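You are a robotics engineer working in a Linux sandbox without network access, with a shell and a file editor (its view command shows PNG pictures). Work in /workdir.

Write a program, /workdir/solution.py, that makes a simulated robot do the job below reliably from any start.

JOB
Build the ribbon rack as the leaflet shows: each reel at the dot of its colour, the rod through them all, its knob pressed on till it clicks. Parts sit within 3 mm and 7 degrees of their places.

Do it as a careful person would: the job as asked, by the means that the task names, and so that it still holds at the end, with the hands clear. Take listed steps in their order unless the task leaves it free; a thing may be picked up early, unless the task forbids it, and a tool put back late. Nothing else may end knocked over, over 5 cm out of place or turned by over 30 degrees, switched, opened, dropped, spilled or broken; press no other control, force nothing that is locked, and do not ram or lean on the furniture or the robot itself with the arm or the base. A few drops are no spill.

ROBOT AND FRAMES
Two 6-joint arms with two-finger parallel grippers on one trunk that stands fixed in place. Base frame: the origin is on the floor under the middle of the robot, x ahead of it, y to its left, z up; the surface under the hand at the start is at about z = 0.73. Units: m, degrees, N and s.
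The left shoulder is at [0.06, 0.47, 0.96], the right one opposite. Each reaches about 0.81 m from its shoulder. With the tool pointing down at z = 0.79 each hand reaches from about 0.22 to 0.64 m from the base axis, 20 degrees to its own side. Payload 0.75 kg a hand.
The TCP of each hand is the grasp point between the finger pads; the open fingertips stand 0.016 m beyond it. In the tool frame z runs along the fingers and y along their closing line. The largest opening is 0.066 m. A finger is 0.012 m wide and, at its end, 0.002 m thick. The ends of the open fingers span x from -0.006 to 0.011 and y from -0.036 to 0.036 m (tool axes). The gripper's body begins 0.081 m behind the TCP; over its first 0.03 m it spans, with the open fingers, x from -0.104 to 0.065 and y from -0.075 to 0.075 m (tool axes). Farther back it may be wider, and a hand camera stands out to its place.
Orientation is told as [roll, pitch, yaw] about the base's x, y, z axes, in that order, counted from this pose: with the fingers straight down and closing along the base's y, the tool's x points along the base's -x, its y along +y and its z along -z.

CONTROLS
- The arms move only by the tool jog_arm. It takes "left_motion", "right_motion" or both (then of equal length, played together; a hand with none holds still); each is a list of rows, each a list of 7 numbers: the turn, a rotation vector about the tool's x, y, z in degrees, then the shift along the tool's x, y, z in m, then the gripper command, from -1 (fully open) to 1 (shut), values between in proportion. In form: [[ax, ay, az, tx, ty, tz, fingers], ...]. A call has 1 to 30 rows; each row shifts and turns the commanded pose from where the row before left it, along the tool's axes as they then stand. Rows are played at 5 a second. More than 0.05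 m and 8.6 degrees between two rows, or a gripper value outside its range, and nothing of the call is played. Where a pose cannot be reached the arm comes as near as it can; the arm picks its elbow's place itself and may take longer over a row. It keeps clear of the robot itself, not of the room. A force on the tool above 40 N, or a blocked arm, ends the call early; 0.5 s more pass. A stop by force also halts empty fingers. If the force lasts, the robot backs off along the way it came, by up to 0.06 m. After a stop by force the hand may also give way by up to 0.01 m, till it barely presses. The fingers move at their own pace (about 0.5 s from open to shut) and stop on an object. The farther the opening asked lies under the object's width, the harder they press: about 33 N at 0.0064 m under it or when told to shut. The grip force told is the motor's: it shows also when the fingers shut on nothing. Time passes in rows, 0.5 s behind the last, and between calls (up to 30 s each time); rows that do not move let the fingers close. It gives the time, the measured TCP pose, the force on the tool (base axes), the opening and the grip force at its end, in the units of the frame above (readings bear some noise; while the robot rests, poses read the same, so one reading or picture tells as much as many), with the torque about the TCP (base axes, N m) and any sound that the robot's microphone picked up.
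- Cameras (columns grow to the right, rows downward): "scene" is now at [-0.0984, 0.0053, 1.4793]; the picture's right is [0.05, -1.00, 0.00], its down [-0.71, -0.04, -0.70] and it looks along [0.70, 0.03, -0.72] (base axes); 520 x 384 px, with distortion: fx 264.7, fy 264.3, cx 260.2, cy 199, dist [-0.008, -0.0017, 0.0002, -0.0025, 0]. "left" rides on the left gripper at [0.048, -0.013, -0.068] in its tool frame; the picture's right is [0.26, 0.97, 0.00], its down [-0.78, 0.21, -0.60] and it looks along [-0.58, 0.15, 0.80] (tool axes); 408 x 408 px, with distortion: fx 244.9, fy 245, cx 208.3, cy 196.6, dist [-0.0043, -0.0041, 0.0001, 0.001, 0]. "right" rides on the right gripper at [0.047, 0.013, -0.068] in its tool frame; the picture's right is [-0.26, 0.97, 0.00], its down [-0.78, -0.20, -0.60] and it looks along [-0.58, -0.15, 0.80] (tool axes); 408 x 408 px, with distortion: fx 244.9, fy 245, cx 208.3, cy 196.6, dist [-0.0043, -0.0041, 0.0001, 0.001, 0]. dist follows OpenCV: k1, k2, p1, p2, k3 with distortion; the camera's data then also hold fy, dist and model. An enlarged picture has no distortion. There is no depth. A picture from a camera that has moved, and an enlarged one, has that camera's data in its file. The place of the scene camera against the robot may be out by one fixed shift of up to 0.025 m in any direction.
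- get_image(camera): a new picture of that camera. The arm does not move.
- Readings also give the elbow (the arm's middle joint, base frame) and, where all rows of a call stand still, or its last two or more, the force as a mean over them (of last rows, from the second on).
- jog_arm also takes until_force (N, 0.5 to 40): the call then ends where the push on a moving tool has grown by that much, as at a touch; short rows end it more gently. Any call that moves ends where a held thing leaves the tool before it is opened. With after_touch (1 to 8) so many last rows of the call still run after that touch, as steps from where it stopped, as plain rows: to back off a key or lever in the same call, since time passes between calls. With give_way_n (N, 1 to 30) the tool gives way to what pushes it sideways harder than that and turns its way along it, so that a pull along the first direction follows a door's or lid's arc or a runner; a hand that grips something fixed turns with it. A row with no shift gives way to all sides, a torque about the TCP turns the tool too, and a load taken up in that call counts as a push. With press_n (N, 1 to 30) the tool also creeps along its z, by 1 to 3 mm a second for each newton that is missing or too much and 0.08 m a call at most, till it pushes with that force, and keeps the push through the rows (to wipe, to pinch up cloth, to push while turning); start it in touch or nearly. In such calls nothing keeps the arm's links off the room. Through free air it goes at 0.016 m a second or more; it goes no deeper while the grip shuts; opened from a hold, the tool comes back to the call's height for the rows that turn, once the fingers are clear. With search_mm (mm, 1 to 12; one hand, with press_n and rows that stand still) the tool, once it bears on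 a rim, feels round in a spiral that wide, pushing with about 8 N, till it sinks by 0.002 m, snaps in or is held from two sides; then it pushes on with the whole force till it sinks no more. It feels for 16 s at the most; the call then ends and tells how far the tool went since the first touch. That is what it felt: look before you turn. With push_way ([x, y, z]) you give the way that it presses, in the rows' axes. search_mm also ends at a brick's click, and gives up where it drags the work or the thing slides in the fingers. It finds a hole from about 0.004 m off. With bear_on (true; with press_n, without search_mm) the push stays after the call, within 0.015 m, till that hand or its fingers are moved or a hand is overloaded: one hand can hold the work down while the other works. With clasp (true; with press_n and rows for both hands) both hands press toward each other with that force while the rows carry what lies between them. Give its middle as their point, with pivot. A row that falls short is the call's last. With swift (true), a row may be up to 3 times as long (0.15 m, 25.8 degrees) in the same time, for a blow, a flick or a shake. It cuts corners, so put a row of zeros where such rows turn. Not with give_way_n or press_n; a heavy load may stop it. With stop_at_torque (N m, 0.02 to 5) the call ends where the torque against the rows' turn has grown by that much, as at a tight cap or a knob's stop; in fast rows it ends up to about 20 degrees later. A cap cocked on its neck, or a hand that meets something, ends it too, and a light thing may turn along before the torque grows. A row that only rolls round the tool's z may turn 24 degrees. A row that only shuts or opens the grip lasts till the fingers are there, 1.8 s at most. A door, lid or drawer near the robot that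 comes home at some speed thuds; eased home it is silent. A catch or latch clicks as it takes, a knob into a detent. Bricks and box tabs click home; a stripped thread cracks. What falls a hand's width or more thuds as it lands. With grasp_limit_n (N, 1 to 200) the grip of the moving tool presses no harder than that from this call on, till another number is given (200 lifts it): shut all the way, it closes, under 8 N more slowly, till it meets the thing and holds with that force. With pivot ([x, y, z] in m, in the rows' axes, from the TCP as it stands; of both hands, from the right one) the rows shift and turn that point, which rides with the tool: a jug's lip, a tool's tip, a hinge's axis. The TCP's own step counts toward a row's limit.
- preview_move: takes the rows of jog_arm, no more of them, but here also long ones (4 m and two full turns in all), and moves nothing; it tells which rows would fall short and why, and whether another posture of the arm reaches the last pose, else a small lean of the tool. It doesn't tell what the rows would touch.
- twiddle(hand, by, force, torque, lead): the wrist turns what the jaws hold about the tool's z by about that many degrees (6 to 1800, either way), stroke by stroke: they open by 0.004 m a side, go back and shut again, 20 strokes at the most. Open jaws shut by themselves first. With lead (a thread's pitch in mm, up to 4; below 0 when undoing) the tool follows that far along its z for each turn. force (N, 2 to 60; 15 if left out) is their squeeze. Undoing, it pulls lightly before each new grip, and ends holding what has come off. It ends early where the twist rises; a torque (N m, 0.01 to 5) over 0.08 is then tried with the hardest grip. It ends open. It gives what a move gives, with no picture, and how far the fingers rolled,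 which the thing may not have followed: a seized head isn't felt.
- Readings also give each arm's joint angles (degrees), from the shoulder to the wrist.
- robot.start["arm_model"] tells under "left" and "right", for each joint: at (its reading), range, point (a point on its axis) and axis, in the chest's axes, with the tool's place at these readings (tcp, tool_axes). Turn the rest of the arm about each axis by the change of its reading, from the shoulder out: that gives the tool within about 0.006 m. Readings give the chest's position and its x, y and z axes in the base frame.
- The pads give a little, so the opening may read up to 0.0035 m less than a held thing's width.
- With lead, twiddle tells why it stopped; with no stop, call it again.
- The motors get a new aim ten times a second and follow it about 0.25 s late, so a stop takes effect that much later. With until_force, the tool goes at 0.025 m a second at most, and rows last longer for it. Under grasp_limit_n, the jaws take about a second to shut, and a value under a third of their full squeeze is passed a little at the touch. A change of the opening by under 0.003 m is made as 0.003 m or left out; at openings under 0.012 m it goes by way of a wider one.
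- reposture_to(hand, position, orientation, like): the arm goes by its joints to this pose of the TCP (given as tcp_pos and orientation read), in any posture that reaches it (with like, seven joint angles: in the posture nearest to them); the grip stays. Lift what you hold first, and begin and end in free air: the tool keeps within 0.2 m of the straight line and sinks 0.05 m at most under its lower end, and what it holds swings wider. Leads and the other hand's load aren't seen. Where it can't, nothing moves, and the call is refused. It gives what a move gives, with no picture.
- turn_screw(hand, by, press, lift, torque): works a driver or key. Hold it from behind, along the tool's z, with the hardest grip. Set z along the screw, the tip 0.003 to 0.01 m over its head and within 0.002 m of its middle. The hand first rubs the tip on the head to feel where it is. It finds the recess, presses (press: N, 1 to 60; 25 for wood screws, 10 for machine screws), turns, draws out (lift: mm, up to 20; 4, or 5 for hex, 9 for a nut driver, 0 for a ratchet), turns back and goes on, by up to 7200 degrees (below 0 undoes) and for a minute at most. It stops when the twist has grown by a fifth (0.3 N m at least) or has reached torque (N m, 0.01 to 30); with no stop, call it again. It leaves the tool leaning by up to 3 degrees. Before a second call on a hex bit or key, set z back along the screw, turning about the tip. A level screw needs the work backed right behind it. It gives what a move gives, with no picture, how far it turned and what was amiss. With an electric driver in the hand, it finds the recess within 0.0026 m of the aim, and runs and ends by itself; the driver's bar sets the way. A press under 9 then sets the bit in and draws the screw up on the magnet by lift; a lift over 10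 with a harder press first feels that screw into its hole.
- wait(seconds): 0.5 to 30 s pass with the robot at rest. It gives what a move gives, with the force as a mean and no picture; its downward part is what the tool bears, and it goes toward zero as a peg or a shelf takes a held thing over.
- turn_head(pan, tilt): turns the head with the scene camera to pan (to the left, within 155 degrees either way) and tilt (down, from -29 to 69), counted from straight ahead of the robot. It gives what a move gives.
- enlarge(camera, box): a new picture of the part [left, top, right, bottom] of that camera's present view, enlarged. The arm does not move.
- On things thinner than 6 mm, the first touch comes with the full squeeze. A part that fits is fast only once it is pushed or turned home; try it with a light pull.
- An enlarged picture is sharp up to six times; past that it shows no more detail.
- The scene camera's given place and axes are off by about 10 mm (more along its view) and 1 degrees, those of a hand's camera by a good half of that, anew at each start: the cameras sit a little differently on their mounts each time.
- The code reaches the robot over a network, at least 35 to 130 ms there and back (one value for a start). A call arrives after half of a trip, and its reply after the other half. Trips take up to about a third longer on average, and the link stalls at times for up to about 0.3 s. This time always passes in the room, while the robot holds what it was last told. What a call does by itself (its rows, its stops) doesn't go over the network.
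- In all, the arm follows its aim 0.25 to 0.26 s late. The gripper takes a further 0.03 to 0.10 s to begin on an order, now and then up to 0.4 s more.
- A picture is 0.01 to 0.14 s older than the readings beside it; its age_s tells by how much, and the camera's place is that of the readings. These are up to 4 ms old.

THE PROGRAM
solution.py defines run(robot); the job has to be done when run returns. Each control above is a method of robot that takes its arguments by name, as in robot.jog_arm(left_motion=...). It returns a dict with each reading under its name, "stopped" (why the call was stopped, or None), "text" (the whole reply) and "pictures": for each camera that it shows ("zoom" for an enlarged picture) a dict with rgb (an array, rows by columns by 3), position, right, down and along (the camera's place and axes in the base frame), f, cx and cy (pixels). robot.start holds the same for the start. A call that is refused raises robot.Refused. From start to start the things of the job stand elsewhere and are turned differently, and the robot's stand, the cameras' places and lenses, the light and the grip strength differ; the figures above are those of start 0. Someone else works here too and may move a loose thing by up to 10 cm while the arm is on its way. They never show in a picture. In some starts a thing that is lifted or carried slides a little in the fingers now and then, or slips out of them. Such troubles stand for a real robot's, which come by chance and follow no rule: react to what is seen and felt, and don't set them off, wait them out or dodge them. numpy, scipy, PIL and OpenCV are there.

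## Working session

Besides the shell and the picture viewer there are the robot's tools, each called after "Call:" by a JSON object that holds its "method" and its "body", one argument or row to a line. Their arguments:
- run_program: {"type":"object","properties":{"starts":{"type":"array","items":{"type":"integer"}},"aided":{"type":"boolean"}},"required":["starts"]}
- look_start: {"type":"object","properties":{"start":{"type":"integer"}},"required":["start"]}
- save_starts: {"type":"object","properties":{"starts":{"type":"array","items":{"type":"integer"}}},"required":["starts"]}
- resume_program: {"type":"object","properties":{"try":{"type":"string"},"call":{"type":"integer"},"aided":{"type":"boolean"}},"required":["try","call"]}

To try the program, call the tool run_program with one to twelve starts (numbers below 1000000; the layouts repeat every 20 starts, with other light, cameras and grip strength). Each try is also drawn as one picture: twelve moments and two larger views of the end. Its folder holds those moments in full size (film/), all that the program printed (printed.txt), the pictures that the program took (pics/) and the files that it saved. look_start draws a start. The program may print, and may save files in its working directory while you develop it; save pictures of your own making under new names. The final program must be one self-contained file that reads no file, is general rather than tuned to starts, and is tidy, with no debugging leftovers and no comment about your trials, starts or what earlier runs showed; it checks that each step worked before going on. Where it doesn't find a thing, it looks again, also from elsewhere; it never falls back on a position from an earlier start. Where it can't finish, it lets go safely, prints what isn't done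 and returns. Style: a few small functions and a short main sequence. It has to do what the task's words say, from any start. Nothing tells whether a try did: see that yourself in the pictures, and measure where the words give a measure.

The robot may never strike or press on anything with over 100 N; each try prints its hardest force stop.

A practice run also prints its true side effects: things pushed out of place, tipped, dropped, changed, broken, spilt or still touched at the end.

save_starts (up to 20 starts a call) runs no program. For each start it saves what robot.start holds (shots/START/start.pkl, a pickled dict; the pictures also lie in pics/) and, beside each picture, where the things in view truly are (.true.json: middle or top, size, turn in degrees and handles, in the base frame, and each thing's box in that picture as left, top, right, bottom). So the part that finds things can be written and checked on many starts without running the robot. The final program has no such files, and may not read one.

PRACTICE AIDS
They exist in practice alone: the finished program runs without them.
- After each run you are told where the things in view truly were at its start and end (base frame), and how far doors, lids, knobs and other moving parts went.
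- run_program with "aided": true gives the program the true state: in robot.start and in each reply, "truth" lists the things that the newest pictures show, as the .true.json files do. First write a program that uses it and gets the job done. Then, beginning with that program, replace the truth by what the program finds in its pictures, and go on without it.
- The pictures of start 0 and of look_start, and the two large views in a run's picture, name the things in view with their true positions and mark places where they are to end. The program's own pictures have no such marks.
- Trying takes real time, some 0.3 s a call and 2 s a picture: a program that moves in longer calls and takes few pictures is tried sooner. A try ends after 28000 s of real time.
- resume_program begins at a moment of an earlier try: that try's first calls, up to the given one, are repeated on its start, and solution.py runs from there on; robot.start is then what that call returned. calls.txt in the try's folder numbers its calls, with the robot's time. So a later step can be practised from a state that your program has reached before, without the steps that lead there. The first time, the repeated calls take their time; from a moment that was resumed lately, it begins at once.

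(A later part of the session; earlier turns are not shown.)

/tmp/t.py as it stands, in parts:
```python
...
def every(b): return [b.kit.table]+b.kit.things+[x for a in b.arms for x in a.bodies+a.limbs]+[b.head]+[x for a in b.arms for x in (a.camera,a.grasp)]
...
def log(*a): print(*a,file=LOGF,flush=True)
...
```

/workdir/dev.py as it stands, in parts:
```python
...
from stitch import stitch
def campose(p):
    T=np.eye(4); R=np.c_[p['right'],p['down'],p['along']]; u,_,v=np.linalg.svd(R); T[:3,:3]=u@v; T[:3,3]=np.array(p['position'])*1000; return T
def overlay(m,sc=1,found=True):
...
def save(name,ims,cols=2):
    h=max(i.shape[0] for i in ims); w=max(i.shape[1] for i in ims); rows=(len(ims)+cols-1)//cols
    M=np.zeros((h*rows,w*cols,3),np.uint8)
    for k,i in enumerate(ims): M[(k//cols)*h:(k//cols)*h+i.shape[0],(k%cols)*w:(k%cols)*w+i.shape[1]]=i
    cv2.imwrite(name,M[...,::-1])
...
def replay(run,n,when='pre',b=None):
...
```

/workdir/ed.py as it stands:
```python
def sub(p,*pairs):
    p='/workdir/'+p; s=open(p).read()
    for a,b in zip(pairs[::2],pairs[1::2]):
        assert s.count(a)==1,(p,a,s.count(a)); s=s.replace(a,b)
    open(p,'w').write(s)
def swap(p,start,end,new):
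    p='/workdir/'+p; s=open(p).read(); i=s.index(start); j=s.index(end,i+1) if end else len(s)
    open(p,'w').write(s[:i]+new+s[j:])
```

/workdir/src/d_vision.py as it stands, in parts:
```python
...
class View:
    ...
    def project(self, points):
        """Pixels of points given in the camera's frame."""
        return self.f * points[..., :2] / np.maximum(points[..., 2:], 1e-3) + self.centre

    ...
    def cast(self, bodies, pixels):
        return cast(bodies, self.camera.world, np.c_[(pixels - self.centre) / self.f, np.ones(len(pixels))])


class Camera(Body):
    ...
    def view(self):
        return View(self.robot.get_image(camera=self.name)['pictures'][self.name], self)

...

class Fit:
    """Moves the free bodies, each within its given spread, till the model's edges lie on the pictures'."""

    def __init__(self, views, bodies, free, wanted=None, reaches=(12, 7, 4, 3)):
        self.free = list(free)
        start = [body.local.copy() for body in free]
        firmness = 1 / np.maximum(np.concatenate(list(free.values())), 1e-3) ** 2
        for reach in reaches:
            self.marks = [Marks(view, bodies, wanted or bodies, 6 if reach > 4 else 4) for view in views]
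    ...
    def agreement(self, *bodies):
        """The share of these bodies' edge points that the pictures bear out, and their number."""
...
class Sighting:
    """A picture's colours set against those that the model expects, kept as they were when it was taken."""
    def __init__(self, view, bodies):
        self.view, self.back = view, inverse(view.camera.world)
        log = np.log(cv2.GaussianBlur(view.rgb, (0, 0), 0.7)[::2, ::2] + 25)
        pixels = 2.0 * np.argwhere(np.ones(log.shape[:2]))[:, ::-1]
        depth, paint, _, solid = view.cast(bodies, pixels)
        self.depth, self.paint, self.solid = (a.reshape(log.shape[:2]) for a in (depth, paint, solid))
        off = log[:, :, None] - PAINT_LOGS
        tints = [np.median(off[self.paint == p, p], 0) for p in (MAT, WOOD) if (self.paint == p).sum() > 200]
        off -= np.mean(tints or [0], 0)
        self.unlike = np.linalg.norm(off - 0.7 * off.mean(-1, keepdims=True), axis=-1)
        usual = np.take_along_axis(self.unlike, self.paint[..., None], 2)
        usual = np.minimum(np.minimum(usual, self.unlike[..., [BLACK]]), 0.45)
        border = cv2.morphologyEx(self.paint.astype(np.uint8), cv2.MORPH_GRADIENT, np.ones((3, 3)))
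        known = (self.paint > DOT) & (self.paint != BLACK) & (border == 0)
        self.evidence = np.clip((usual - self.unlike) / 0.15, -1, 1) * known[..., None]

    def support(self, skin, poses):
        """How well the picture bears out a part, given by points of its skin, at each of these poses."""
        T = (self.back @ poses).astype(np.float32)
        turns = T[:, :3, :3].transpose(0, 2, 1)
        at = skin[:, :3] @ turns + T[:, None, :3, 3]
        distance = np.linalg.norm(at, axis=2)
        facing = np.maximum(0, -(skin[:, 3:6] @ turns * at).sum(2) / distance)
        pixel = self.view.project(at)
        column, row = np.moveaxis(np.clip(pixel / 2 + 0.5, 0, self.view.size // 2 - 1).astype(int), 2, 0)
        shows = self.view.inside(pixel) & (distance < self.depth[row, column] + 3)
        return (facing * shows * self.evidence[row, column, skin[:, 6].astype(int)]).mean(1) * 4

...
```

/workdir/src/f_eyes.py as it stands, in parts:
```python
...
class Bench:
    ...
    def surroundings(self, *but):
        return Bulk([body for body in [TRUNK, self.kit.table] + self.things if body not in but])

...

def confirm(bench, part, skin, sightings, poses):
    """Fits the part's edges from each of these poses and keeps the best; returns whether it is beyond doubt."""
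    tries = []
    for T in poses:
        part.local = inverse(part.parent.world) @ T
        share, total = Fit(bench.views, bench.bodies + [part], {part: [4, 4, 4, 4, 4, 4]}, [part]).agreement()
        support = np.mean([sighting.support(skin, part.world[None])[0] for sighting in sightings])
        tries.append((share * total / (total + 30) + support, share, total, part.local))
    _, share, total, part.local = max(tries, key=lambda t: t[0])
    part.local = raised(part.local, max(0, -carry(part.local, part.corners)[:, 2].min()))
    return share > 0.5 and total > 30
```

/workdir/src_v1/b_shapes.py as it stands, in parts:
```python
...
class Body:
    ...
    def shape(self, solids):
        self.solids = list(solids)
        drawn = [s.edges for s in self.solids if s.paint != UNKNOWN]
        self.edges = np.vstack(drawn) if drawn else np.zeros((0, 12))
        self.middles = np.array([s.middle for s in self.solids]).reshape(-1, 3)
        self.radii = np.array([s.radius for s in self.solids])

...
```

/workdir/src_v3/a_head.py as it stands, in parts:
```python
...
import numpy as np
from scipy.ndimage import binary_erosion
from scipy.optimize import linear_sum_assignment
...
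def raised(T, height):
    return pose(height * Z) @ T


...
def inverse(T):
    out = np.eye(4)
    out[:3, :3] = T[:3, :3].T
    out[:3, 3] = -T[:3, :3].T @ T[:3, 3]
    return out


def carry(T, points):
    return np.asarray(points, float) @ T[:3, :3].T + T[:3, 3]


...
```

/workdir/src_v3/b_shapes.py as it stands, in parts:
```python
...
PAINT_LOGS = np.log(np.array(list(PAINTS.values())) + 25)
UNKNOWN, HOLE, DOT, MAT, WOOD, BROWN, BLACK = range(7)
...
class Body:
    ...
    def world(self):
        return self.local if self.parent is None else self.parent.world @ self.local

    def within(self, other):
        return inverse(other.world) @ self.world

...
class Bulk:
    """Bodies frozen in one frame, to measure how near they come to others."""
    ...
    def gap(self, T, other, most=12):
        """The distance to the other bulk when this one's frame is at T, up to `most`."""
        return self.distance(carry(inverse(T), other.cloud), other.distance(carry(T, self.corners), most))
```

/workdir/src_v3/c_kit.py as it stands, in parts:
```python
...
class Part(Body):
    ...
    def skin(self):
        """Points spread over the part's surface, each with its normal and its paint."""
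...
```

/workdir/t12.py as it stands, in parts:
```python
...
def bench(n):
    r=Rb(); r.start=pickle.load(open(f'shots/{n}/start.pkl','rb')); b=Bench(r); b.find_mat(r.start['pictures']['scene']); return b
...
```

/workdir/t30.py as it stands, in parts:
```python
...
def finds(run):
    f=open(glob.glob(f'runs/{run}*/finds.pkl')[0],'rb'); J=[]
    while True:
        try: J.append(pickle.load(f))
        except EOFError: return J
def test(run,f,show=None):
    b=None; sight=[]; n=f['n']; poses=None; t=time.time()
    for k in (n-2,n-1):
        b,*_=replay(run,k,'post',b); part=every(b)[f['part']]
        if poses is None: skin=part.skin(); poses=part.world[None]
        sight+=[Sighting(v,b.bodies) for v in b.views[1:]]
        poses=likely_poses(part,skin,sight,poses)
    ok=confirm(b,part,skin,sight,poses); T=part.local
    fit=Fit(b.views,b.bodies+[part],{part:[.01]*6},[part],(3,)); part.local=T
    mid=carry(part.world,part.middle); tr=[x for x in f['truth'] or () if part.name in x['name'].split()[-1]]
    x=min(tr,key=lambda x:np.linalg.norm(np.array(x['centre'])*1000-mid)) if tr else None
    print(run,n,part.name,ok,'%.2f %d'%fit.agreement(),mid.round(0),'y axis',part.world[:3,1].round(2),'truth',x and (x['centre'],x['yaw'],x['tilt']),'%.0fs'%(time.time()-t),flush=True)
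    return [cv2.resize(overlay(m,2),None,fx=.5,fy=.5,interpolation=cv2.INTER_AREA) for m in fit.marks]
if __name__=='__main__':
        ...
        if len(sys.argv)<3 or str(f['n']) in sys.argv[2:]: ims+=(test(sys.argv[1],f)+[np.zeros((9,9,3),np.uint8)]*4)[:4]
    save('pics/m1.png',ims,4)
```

View /workdir/pics/m3.png

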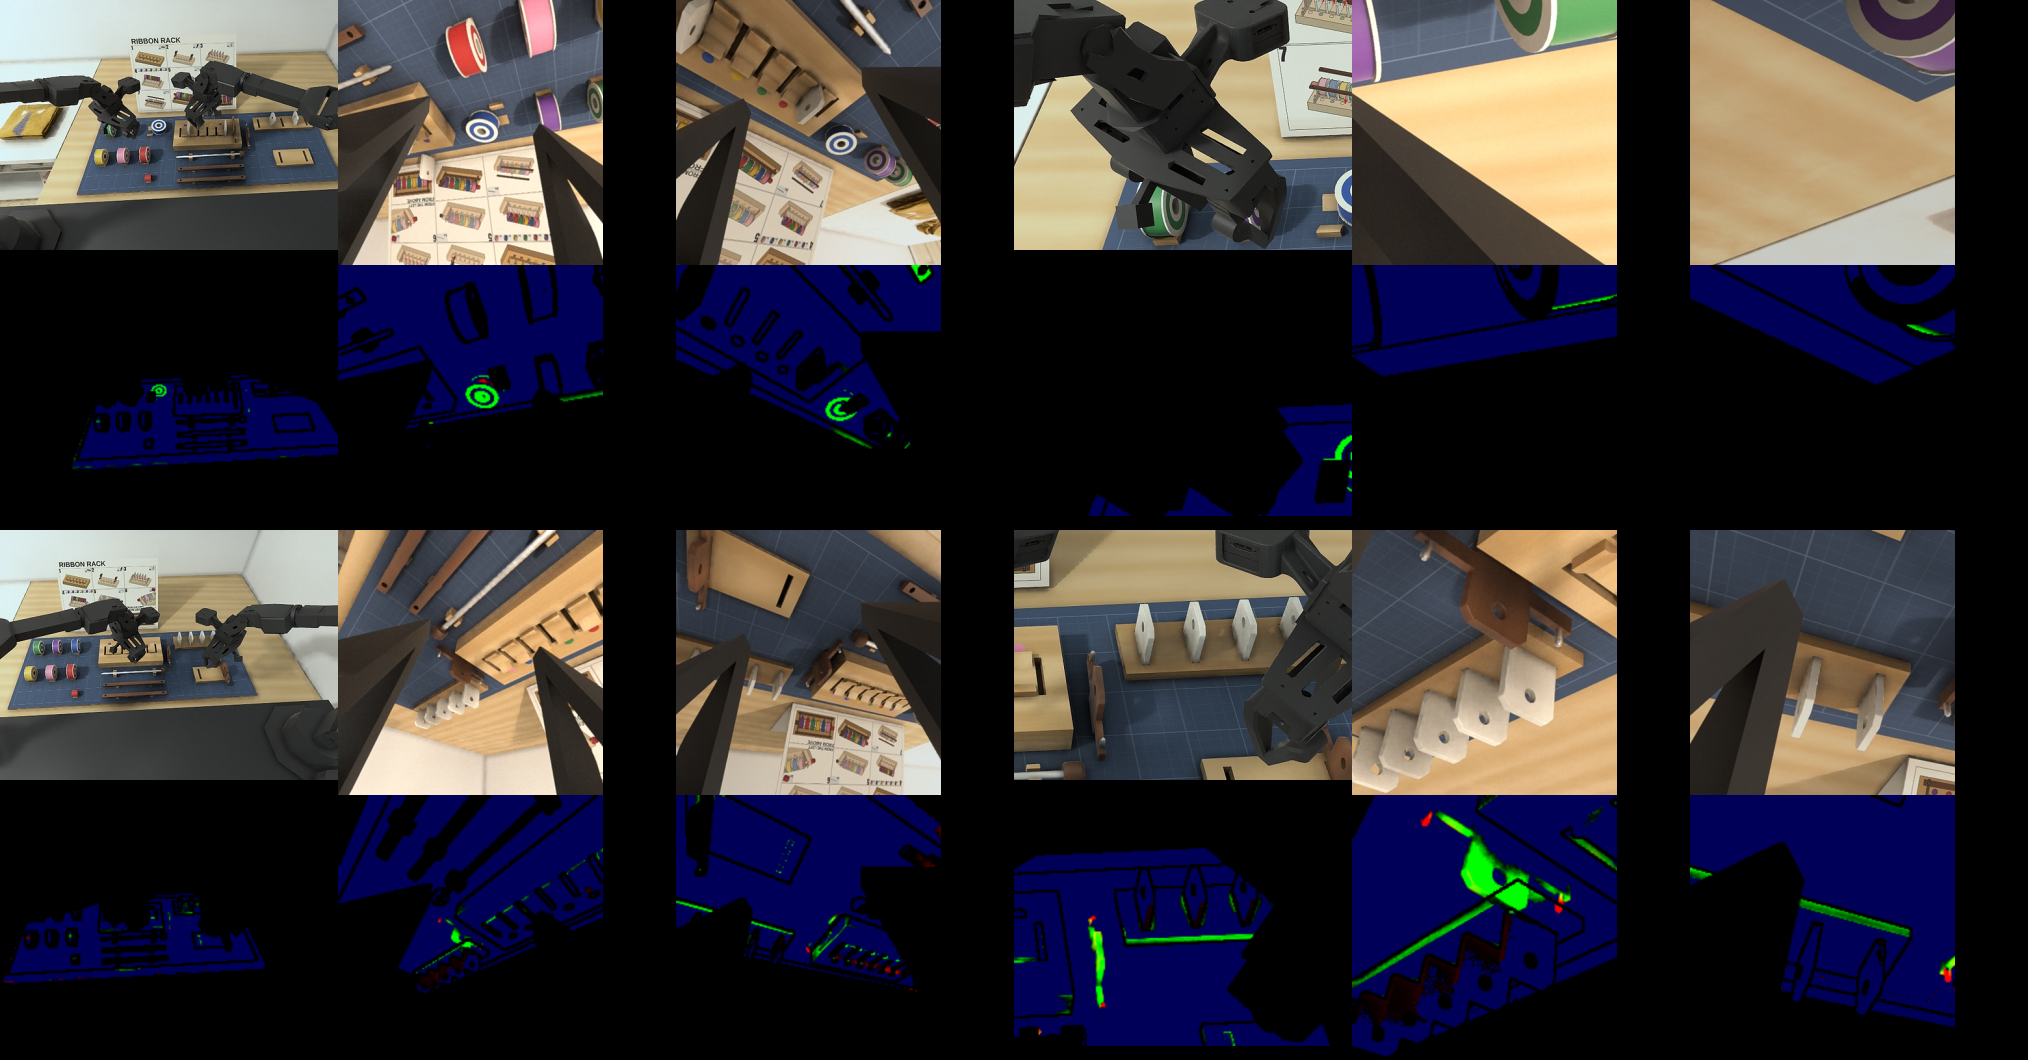

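```bash
cd /workdir && python3 - <<'E'
from ed import *
sub('src/a_head.py','from scipy.ndimage import binary_erosion','from scipy.ndimage import binary_erosion, median')
swap('src/d_vision.py','        depth, paint, _, solid = view.cast(bodies, pixels)','    def support(self, skin, poses):','''        depth, paint, normal, solid = (a.reshape(log.shape[:2] + a.shape[1:]) for a in view.cast(bodies, pixels))
        self.depth, self.solid = depth, solid
        tints = [np.median(log[paint == p] - PAINT_LOGS[p], 0) for p in (MAT, WOOD) if (paint == p).sum() > 200]
        self.unlike = unlikeness(log[:, :, None] - PAINT_LOGS - np.mean(tints or [0], 0))
        usual = np.take_along_axis(self.unlike, paint[..., None], 2)
        usual = np.minimum(np.minimum(usual, self.unlike[..., [BLACK]]), 0.45)
        faces, face = np.unique(solid * 4096 + (normal @ (900, 130, 20)).round().astype(int), return_inverse=True)
        face = face.reshape(solid.shape)
        typical = np.stack([median(log[..., c], face, np.arange(len(faces))) for c in range(3)], -1)[face]
        foreign = np.minimum(usual, unlikeness(log - typical)[..., None] + 0.05)
        border = cv2.morphologyEx(paint.astype(np.uint8), cv2.MORPH_GRADIENT, np.ones((3, 3)))
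        known = (paint > DOT) & (paint != BLACK) & (border == 0)
        self.evidence = np.clip((foreign - self.unlike) / 0.15, 0, 1) + np.clip((usual - self.unlike) / 0.4, -0.5, 0)
        self.evidence *= known[..., None]

''')
sub('src/d_vision.py','''class Fit:''','''def unlikeness(difference):
    """The size of a difference of log colours, in which brightness counts little."""
    return np.linalg.norm(difference - 0.7 * difference.mean(-1, keepdims=True), axis=-1)


class Fit:''')
E
cat > t33.py <<'E'
from t30 import *
run=sys.argv[1]; ims=[]
for f in finds(run):
    if str(f['n']) not in sys.argv[2:]: continue
    n=f['n']; b=None
    for k in (n-2,n-1):
        b,*_=replay(run,k,'post',b); part=every(b)[f['part']]; skin=part.skin()
        for v in b.views[1:]:
            s=Sighting(v,b.bodies)
            ps=np.unique(skin[:,6]).astype(int); e=s.evidence[...,ps]; im=cv2.resize(v.rgb,e.shape[1::-1],interpolation=cv2.INTER_AREA)/255*0.55
            im[...,1]+=np.maximum(e[...,0],0); im[...,0]+=np.maximum(e[...,-1],0)
            ims.append(cv2.resize((im.clip(0,1)*255).astype(np.uint8),(260,260),interpolation=cv2.INTER_AREA))
save('pics/m1.png',ims,6)
E
python3 t33.py 032 21 118 89 328 354; python3 -c "
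from t30 import *
for f in finds('032'):
    if f['n'] in (21,89,118,328,346,354): print(f['n'],[(t['name'],t['centre'],t['yaw'],t['tilt']) for t in f['truth'] if abs(t['tilt'])>5 or 'rail' in t['name']])"
```

```text
21 [('ribbon reel', [0.373, 0.291, 0.767], 0.0, 90), ('ribbon reel', [0.498, 0.216, 0.767], 0.0, 90), ('ribbon reel', [0.372, 0.366, 0.767], 0.0, 90), ('ribbon reel', [0.497, 0.366, 0.767], 0.0, 90), ('ribbon reel', [0.373, 0.216, 0.767], 0.0, 90), ('ribbon reel', [0.498, 0.291, 0.767], 0.0, 90), ('reel rod', [0.364, -0.015, 0.755], -180.0, 90), ('guide rail', [0.317, -0.015, 0.75], -90.0, 0)]
89 [('rack divider', [0.51, -0.265, 0.766], -90.0, 9), ('rack divider', [0.595, 0.011, 0.762], -89.0, 19), ('ribbon reel', [0.373, 0.291, 0.767], 0.0, 90), ('ribbon reel', [0.498, 0.216, 0.767], 0.0, 90), ('ribbon reel', [0.372, 0.366, 0.767], 0.0, 90), ('ribbon reel', [0.497, 0.366, 0.767], 0.0, 90), ('ribbon reel', [0.373, 0.216, 0.767], 0.0, 90), ('ribbon reel', [0.498, 0.291, 0.767], 0.0, 90), ('reel rod', [0.364, -0.015, 0.755], -180.0, 90), ('guide rail', [0.317, -0.015, 0.75], -90.0, 0)]
118 [('rack divider', [0.51, -0.265, 0.766], -90.0, 9), ('rack divider', [0.595, 0.011, 0.762], -89.0, 19), ('ribbon reel', [0.373, 0.291, 0.767], 0.0, 90), ('ribbon reel', [0.509, 0.183, 0.755], -85.0, 8), ('ribbon reel', [0.372, 0.366, 0.767], 0.0, 90), ('ribbon reel', [0.497, 0.366, 0.767], 0.0, 90), ('ribbon reel', [0.373, 0.216, 0.767], 0.0, 90), ('ribbon reel', [0.498, 0.291, 0.767], 0.0, 90), ('reel rod', [0.364, -0.015, 0.755], -180.0, 90), ('guide rail', [0.317, -0.015, 0.75], -90.0, 0)]
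328 [('rack divider', [0.468, 0.062, 0.791], -91.0, 17), ('rack divider', [0.51, -0.265, 0.766], -90.0, 9), ('rack divider', [0.595, 0.011, 0.762], -89.0, 18), ('rack divider', [0.459, -0.074, 0.789], 89.0, 6), ('ribbon reel', [0.373, 0.291, 0.767], 0.0, 90), ('ribbon reel', [0.509, 0.182, 0.755], -85.0, 8), ('ribbon reel', [0.372, 0.366, 0.767], 0.0, 90), ('ribbon reel', [0.463, 0.01, 0.799], 176.0, 92), ('ribbon reel', [0.373, 0.216, 0.767], 0.0, 90), ('ribbon reel', [0.48, 0.13, 0.799], 166.0, 91), ('reel rod', [0.469, 0.039, 0.802], -6.0, 90), ('guide rail', [0.5, -0.008, 0.782], -92.0, 3)]
346 [('rack divider', [0.468, 0.062, 0.791], -91.0, 17), ('rack divider', [0.51, -0.265, 0.766], -90.0, 9), ('rack divider', [0.595, 0.011, 0.762], -89.0, 18), ('ribbon reel', [0.373, 0.291, 0.767], 0.0, 90), ('ribbon reel', [0.509, 0.182, 0.755], -85.0, 8), ('ribbon reel', [0.372, 0.366, 0.767], 0.0, 90), ('ribbon reel', [0.467, 0.01, 0.802], 180.0, 88), ('ribbon reel', [0.373, 0.216, 0.767], 0.0, 90), ('ribbon reel', [0.477, 0.132, 0.794], 176.0, 93), ('reel rod', [0.47, 0.04, 0.804], -4.0, 87), ('guide rail', [0.5, -0.008, 0.782], -92.0, 3)]
354 [('rack divider', [0.468, 0.062, 0.791], -91.0, 17), ('rack divider', [0.51, -0.265, 0.766], -90.0, 9), ('rack divider', [0.595, 0.011, 0.762], -89.0, 18), ('ribbon reel', [0.373, 0.291, 0.767], 0.0, 90), ('ribbon reel', [0.509, 0.182, 0.755], -85.0, 8), ('ribbon reel', [0.372, 0.366, 0.767], 0.0, 90), ('ribbon reel', [0.467, 0.01, 0.802], 180.0, 88), ('ribbon reel', [0.373, 0.216, 0.767], 0.0, 90), ('ribbon reel', [0.477, 0.132, 0.794], 176.0, 93), ('reel rod', [0.47, 0.041, 0.804], -4.0, 87), ('guide rail', [0.5, -0.008, 0.782], -92.0, 3)]
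```

View /workdir/pics/m1.png

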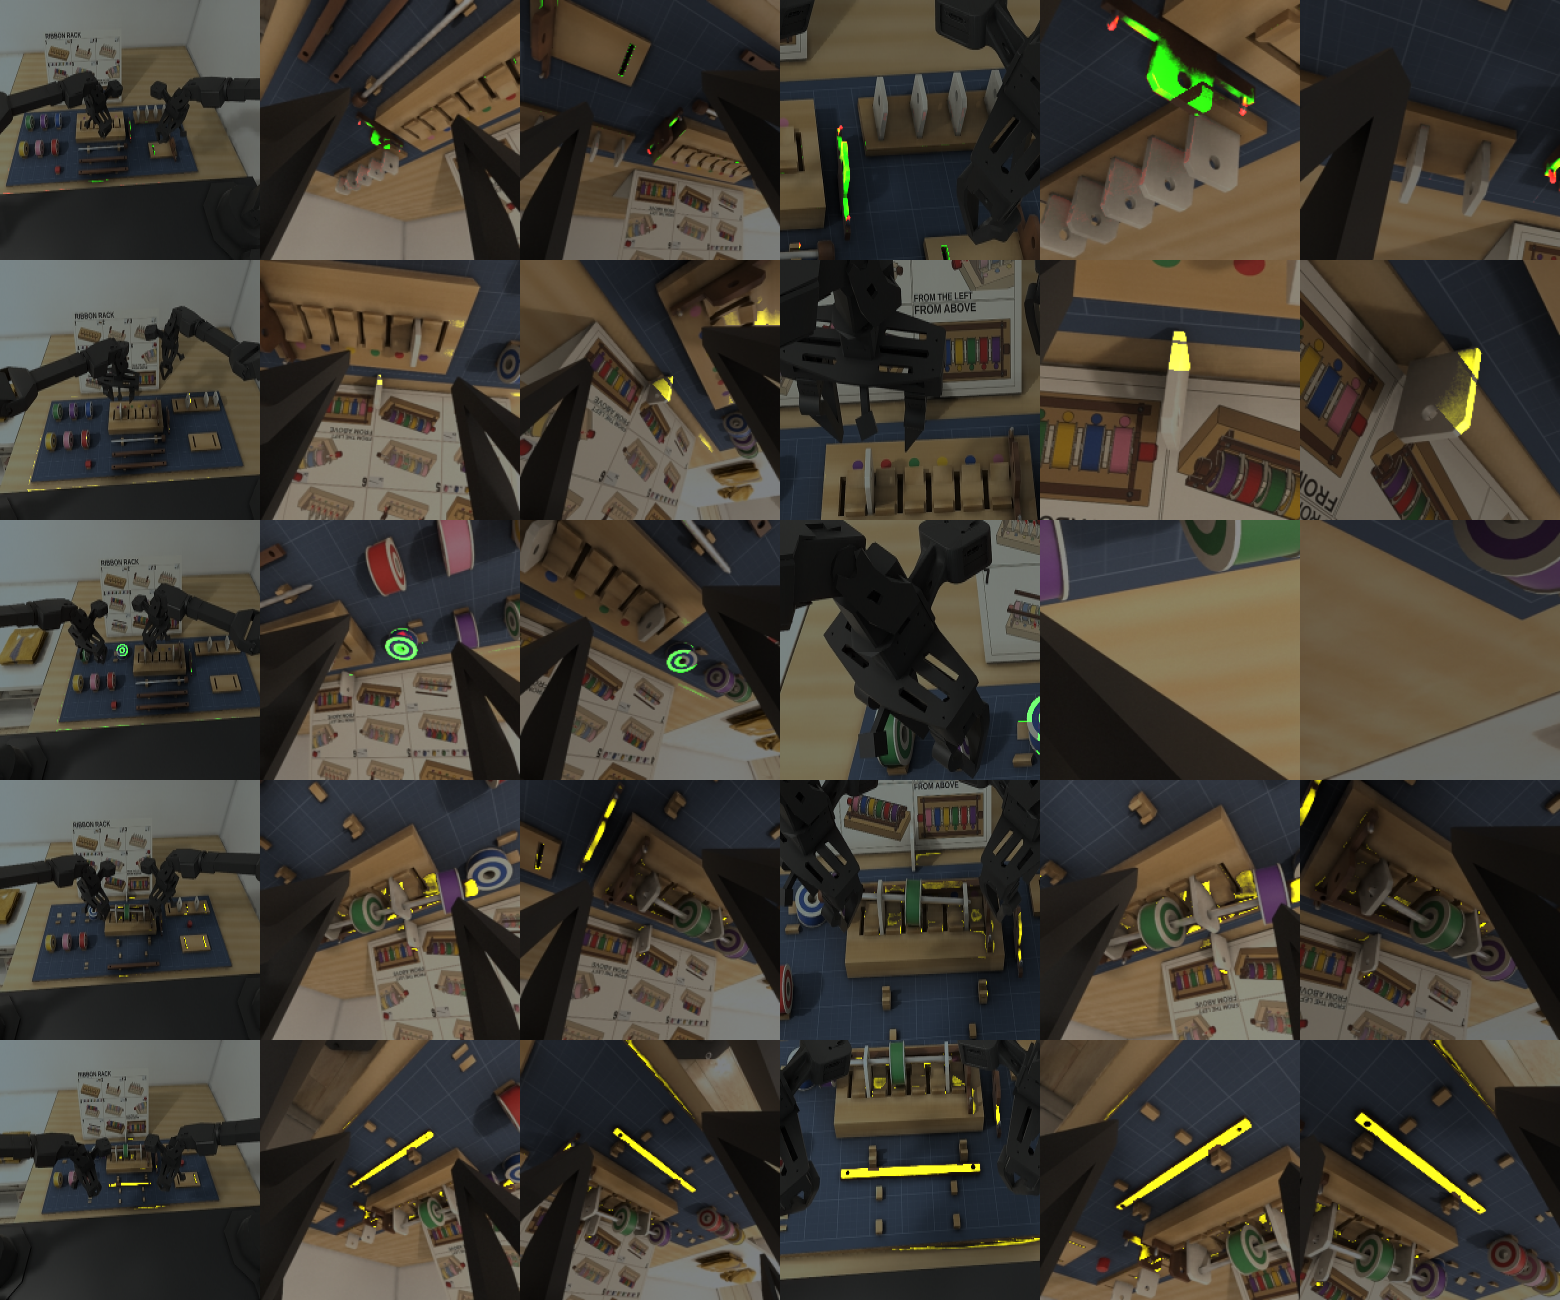

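```bash
cd /workdir && python3 - <<'E'
from ed import *
swap('src/f_eyes.py','def confirm(bench',None,'''def confirm(bench, part, skin, sightings, poses):
    """Fits the part's edges from each of these poses and keeps the best; returns whether it is beyond doubt."""
    bulk, others, tries = Bulk([part], part.world), bench.surroundings(part), []
    for T in poses:
        part.local = inverse(part.parent.world) @ T
        fit = Fit(bench.views, bench.bodies + [part], {part: [4, 4, 4, 4, 4, 4]}, [part])
        share, total = fit.agreement()
        astray = max(0, -1 - carry(part.local, part.corners)[:, 2].min(), bulk.gap(part.world, others, 30) - 4)
        support = sum(sighting.support(skin, part.world[None])[0] for sighting in sightings[-6:])
        tries.append((share * total / (total + 30) + support / 4 - astray / 10, support, part.local))
        DBG.append((tries[-1][0], share, total, support, astray, carry(part.world, part.middle), part.world[:3, 1]))
    score, support, part.local = max(tries, key=lambda t: t[0])
    part.local = raised(part.local, max(0, -carry(part.local, part.corners)[:, 2].min()))
    return score > 0.6 and support > 0.2


''')
sub('t30.py',"    ok=confirm(","    DBG.clear(); ok=confirm(","    return [cv2","    for d in sorted(DBG,key=lambda d:-d[0])[:2]: print('     score %.2f share %.2f n %d support %.2f astray %.1f'%d[:5],d[5].round(0),d[6])\n    return [cv2")
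sub('dev.py',"def campose","DBG=[]\ndef campose")
E
(python3 t30.py 032 21 25 33 59 85 89 97 118 134 > /tmp/a.txt; cp pics/m1.png pics/m2.png) & sleep 3; python3 t30.py 032 138 154 173 192 200 236 328 340 346 354 > /tmp/b.txt; wait; cat /tmp/a.txt /tmp/b.txt
```

```text
032 21 end False 0.00 0 [217.  23. 791.] y axis [-0.92  0.04 -0.39] truth ([0.436, -0.158, 0.766], -93.0, 0) 9s
     score -0.16 share 0.00 n 0 support 0.05 astray 1.7 [217.  23. 789.] [-0.92  0.04 -0.39]
     score -0.55 share 0.00 n 0 support 0.05 astray 5.6 [225.   9. 774.] [0.89 0.03 0.45]
032 25 end True 0.92 322 [ 433. -155.  766.] y axis [-0.05 -1.    0.01] truth ([0.436, -0.158, 0.766], -93.0, 0) 10s
     score 0.92 share 0.91 n 323 support 0.32 astray 0.0 [ 433. -155.  766.] [-0.05 -1.    0.01]
     score 0.21 share 0.17 n 277 support 0.22 astray 0.0 [ 434. -148.  771.] [-0.08  0.14 -0.99]
032 33 end True 0.73 591 [458. -94. 781.] y axis [-0.   -0.01 -1.  ] truth ([0.46, -0.097, 0.781], -40.0, 90) 10s
     score 0.94 share 0.74 n 585 support 0.95 astray 0.0 [458. -94. 781.] [-0.   -0.01 -1.  ]
     score 0.45 share 0.28 n 331 support 0.76 astray 0.0 [ 459. -102.  770.] [0.04 0.91 0.4 ]
032 59 divider True 0.86 205 [ 511. -233.  759.] y axis [-0.01  0.29  0.96] truth ([0.515, -0.235, 0.759], -84.0, 74) 9s
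     score 1.76 share 0.85 n 209 support 4.09 astray 0.0 [ 511. -233.  759.] [-0.01  0.29  0.96]
     score 1.55 share 0.79 n 139 support 3.60 astray 0.0 [ 512. -235.  754.] [ 0.27 -0.23 -0.93]
032 85 divider False 0.67 6 [599.   9. 761.] y axis [-0.67 -0.37  0.65] truth ([0.595, 0.011, 0.762], -89.0, 19) 10s
     score 0.10 share 0.56 n 9 support 0.17 astray 0.7 [599.   9. 760.] [-0.67 -0.37  0.65]
     score 0.09 share 0.20 n 10 support 0.15 astray 0.0 [589.   6. 765.] [ 0.82  0.12 -0.57]
032 89 divider False 0.31 124 [594.  13. 764.] y axis [-0.41 -0.2   0.89] truth ([0.595, 0.011, 0.762], -89.0, 19) 10s
     score 0.36 share 0.30 n 127 support 0.47 astray 0.0 [594.  13. 764.] [-0.41 -0.2   0.89]
     score -0.02 share 0.20 n 97 support 0.51 astray 3.0 [595.   3. 762.] [ 0.47  0.88 -0.  ]
032 97 divider True 0.85 169 [ 511. -378.  776.] y axis [ 0. -1.  0.] truth ([0.515, -0.38, 0.776], -90.0, 0) 10s
     score 0.99 share 0.86 n 169 support 1.04 astray 0.0 [ 511. -378.  776.] [ 0. -1.  0.]
     score 0.58 share 0.34 n 169 support 1.16 astray 0.0 [ 520. -376.  774.] [ 0.18 -0.97 -0.14]
032 118 reel True 0.97 113 [507. 184. 755.] y axis [ 0.08  0.12 -0.99] truth ([0.509, 0.183, 0.755], -85.0, 8) 9s
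     score 0.91 share 0.97 n 111 support 0.59 astray 0.0 [507. 184. 755.] [ 0.08  0.12 -0.99]
     score -0.03 share 0.34 n 123 support -0.00 astray 3.1 [513. 183. 763.] [ 0.69  0.17 -0.7 ]
032 134 reel False 0.00 0 [510. 184. 756.] y axis [-0.14 -0.13  0.98] truth ([0.509, 0.183, 0.755], -85.0, 8) 8s
     score 0.02 share 0.00 n 0 support 0.13 astray 0.2 [510. 184. 755.] [-0.14 -0.13  0.98]
     score -0.09 share 0.00 n 0 support -0.20 astray 0.4 [516. 177. 768.] [ 0.48  0.83 -0.3 ]
032 138 reel True 0.98 459 [507. 185. 755.] y axis [-0.09 -0.12  0.99] truth ([0.509, 0.183, 0.755], -85.0, 8) 8s
     score 1.09 share 0.98 n 462 support 0.70 astray 0.0 [507. 185. 755.] [-0.09 -0.12  0.99]
     score 0.16 share 0.47 n 342 support 0.14 astray 3.1 [513. 177. 765.] [-0.74  0.64  0.22]
032 154 reel True 0.90 926 [473.   4. 789.] y axis [-0.16  0.    0.99] truth ([0.475, 0.001, 0.789], 81.0, 171) 8s
     score 1.35 share 0.90 n 924 support 1.89 astray 0.0 [473.   4. 789.] [-0.16  0.    0.99]
     score 0.38 share 0.18 n 776 support 0.86 astray 0.0 [481.   4. 794.] [-0.71  0.01  0.71]
032 173 reel True 0.95 371 [283. 272. 767.] y axis [-0.15 -0.99 -0.  ] truth ([0.284, 0.269, 0.767], -8.0, 90) 8s
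     score 1.12 share 0.95 n 365 support 0.97 astray 0.0 [283. 272. 767.] [-0.15 -0.99 -0.  ]
     score -0.04 share 0.15 n 373 support 0.33 astray 2.6 [282. 274. 773.] [-0.43 -0.46 -0.78]
032 192 rod True 0.86 502 [340. -35. 768.] y axis [ 0.99 -0.05  0.12] truth ([0.332, -0.038, 0.766], 89.0, 83) 9s
     score 1.64 share 0.86 n 504 support 3.33 astray 0.0 [340. -35. 768.] [ 0.99 -0.05  0.12]
     score 1.55 share 0.85 n 541 support 2.98 astray 0.0 [342. -36. 768.] [-0.99  0.05 -0.12]
032 200 rod True 0.96 523 [334. -34. 767.] y axis [ 0.99 -0.05  0.12] truth ([0.337, -0.036, 0.767], 89.0, 83) 9s
     score 1.67 share 0.97 n 535 support 3.04 astray 0.0 [334. -34. 767.] [ 0.99 -0.05  0.12]
     score 1.55 share 0.81 n 561 support 3.12 astray 0.0 [339. -34. 768.] [-0.99  0.05 -0.12]
032 236 knob True 0.20 140 [288. 196. 752.] y axis [-0.16 -0.95  0.26] truth None 9s
     score 0.74 share 0.76 n 140 support 0.81 astray 0.8 [288. 196. 750.] [-0.16 -0.95  0.26]
     score 0.56 share 0.47 n 150 support 0.75 astray 0.2 [288. 197. 751.] [ 0.21 -0.86 -0.46]
032 328 rail False 0.32 53 [552. 116. 846.] y axis [-0.26  0.36 -0.9 ] truth ([0.5, -0.008, 0.782], -92.0, 3) 9s
     score 0.25 share 0.36 n 50 support 0.09 astray 0.0 [552. 116. 846.] [-0.26  0.36 -0.9 ]
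     score 0.23 share 0.31 n 54 support 0.11 astray 0.0 [560. 113. 843.] [ 0.33 -0.38  0.87]
032 340 rail False 0.41 29 [532. 155. 855.] y axis [-0.03 -0.03  1.  ] truth ([0.5, -0.008, 0.782], -92.0, 3) 9s
     score 0.21 share 0.43 n 28 support 0.03 astray 0.0 [532. 155. 855.] [-0.03 -0.03  1.  ]
     score 0.16 share 0.33 n 27 support 0.05 astray 0.1 [549. 163. 852.] [-0.08 -0.04 -1.  ]
032 346 rail False 0.24 41 [518. 141. 855.] y axis [ 0.04 -0.18  0.98] truth ([0.5, -0.008, 0.782], -92.0, 3) 10s
     score 0.14 share 0.23 n 39 support 0.04 astray 0.0 [518. 141. 855.] [ 0.04 -0.18  0.98]
     score 0.11 share 0.17 n 53 support 0.02 astray 0.0 [508. 150. 855.] [-0.05  0.1  -0.99]
032 354 rail True 0.14 522 [343.  -3. 745.] y axis [-0.02 -1.   -0.  ] truth ([0.5, -0.008, 0.782], -92.0, 3) 9s
     score 1.67 share 0.95 n 257 support 4.59 astray 3.3 [343.  -3. 741.] [-0.02 -1.   -0.  ]
     score 1.52 share 0.96 n 252 support 4.11 astray 3.6 [344.  -3. 741.] [-0.02 -1.    0.  ]
```

```bash
cd /workdir && python3 - <<'E'
from ed import *
sub('src/f_eyes.py',"""        fit = Fit(bench.views, bench.bodies + [part], {part: [4, 4, 4, 4, 4, 4]}, [part])
        share, total = fit.agreement()
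""","""        for reaches in (12, 7), (7, 4, 3):
            share, total = Fit(bench.views, bench.bodies + [part], {part: [4, 4, 4, 10, 10, 10]}, [part], reaches).agreement()
""","part.world[:3, 1]))","part.world[:3, 1:3].T.ravel()))")
sub('t30.py',"[:2]: print","[:int(os.environ.get('K',2))]: print")
E
K=6 python3 t30.py 032 354 236
```

```text
032 236 knob True 0.86 153 [288. 198. 750.] y axis [0. 1. 0.] truth None 8s
     score 0.93 share 0.86 n 154 support 0.83 astray 0.0 [288. 198. 750.] [ 0.    1.    0.    0.87 -0.    0.5 ]
     score 0.86 share 0.77 n 150 support 0.88 astray 0.0 [288. 196. 750.] [ 0.   -1.   -0.01 -0.6   0.01 -0.8 ]
     score 0.56 share 0.43 n 148 support 0.81 astray 0.0 [285. 196. 750.] [ 0.77 -0.62 -0.15 -0.48 -0.41 -0.78]
     score 0.53 share 0.42 n 131 support 0.76 astray 0.0 [285. 197. 753.] [-0.77  0.08 -0.63  0.56  0.56 -0.62]
     score 0.35 share 0.44 n 100 support 0.59 astray 1.4 [286. 197. 750.] [-0.13 -0.24  0.96 -0.95  0.3  -0.05]
     score 0.35 share 0.32 n 127 support 0.75 astray 1.0 [285. 197. 749.] [-0.63 -0.76 -0.11 -0.09  0.22 -0.97]
032 354 rail True 0.99 514 [341.  -3. 743.] y axis [0.02 1.   0.  ] truth ([0.5, -0.008, 0.782], -92.0, 3) 8s
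     score 1.93 share 0.98 n 529 support 4.01 astray 0.0 [341.  -3. 743.] [ 0.02  1.    0.   -0.02 -0.    1.  ]
     score 1.90 share 0.98 n 360 support 3.98 astray 0.0 [341.  -3. 743.] [ 0.02  1.    0.    0.   -0.    1.  ]
     score 1.64 share 0.96 n 251 support 4.44 astray 3.3 [343.  -3. 741.] [-0.02 -1.    0.    1.   -0.02  0.01]
     score 1.56 share 0.96 n 468 support 3.62 astray 2.5 [341.  -3. 743.] [-0.02 -1.   -0.    0.8  -0.02 -0.6 ]
     score -1.15 share 0.05 n 275 support -0.73 astray 10.1 [357.  -1. 772.] [-0.93 -0.07  0.35 -0.35  0.19 -0.91]
     score -1.41 share 0.00 n 42 support -0.66 astray 12.5 [342.  12. 732.] [-1.    0.    0.02 -0.02 -0.01 -1.  ]
```

View /workdir/pics/m1.png

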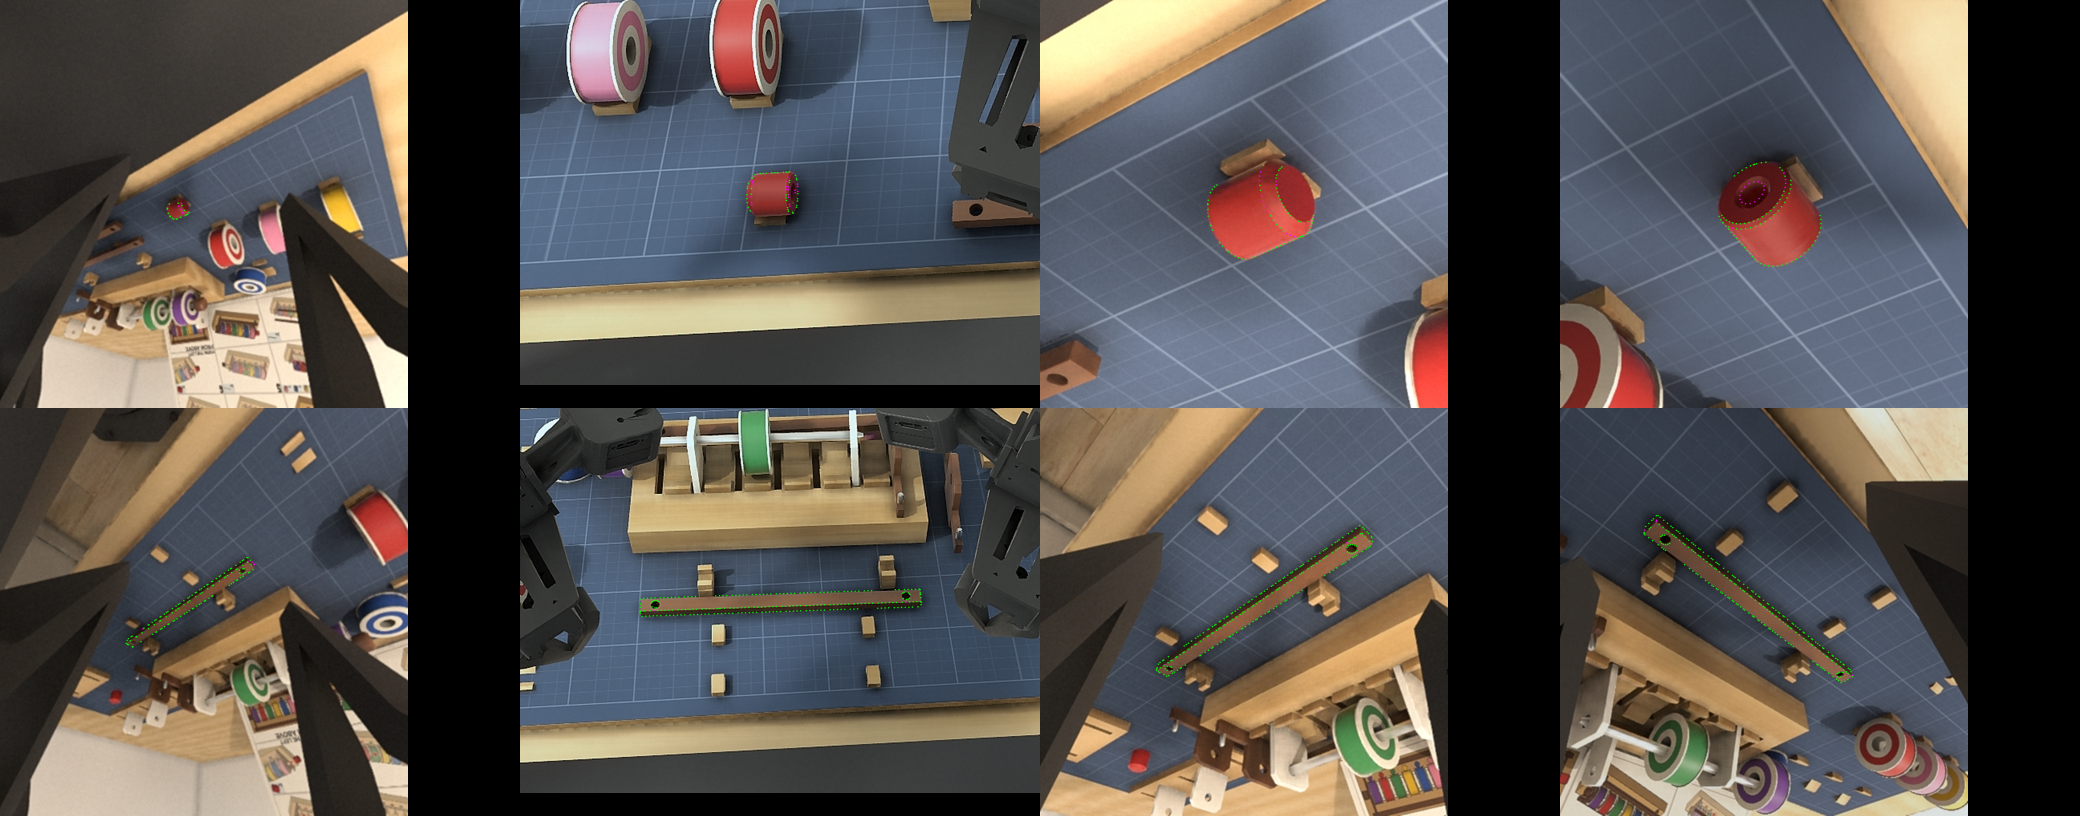

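```bash
cd /workdir && cat > t34.py <<'E'
from t30 import *
b,*_=replay('032',235,'post'); f=[f for f in finds('032') if f['n']==236][0]; k=b.kit.knob; k.local=f['local']; k.parent=b.kit.mat
ims=[]
for v in b.views[2:]:
    c=v.project(carry(inverse(v.camera.world),k.world[:3,3])).astype(int)
    im=v.rgb[c[1]-70:c[1]+70,c[0]-70:c[0]+70]; im=cv2.resize(((im/255)**0.6*255).astype(np.uint8),None,fx=4,fy=4,interpolation=cv2.INTER_CUBIC)
    for r in (3.7,5):
        for a in np.arange(0,360,30):
            p=v.project(carry(k.within(v.camera),(r*np.cos(np.radians(a)),-11,r*np.sin(np.radians(a)))))
            cv2.circle(im,tuple(((p-c+70+.5)*4).astype(int)),1,(0,255,0),-1)
    ims.append(im)
save('pics/m1.png',ims,2)
E
python3 t34.py
```

```text
(no output)
```

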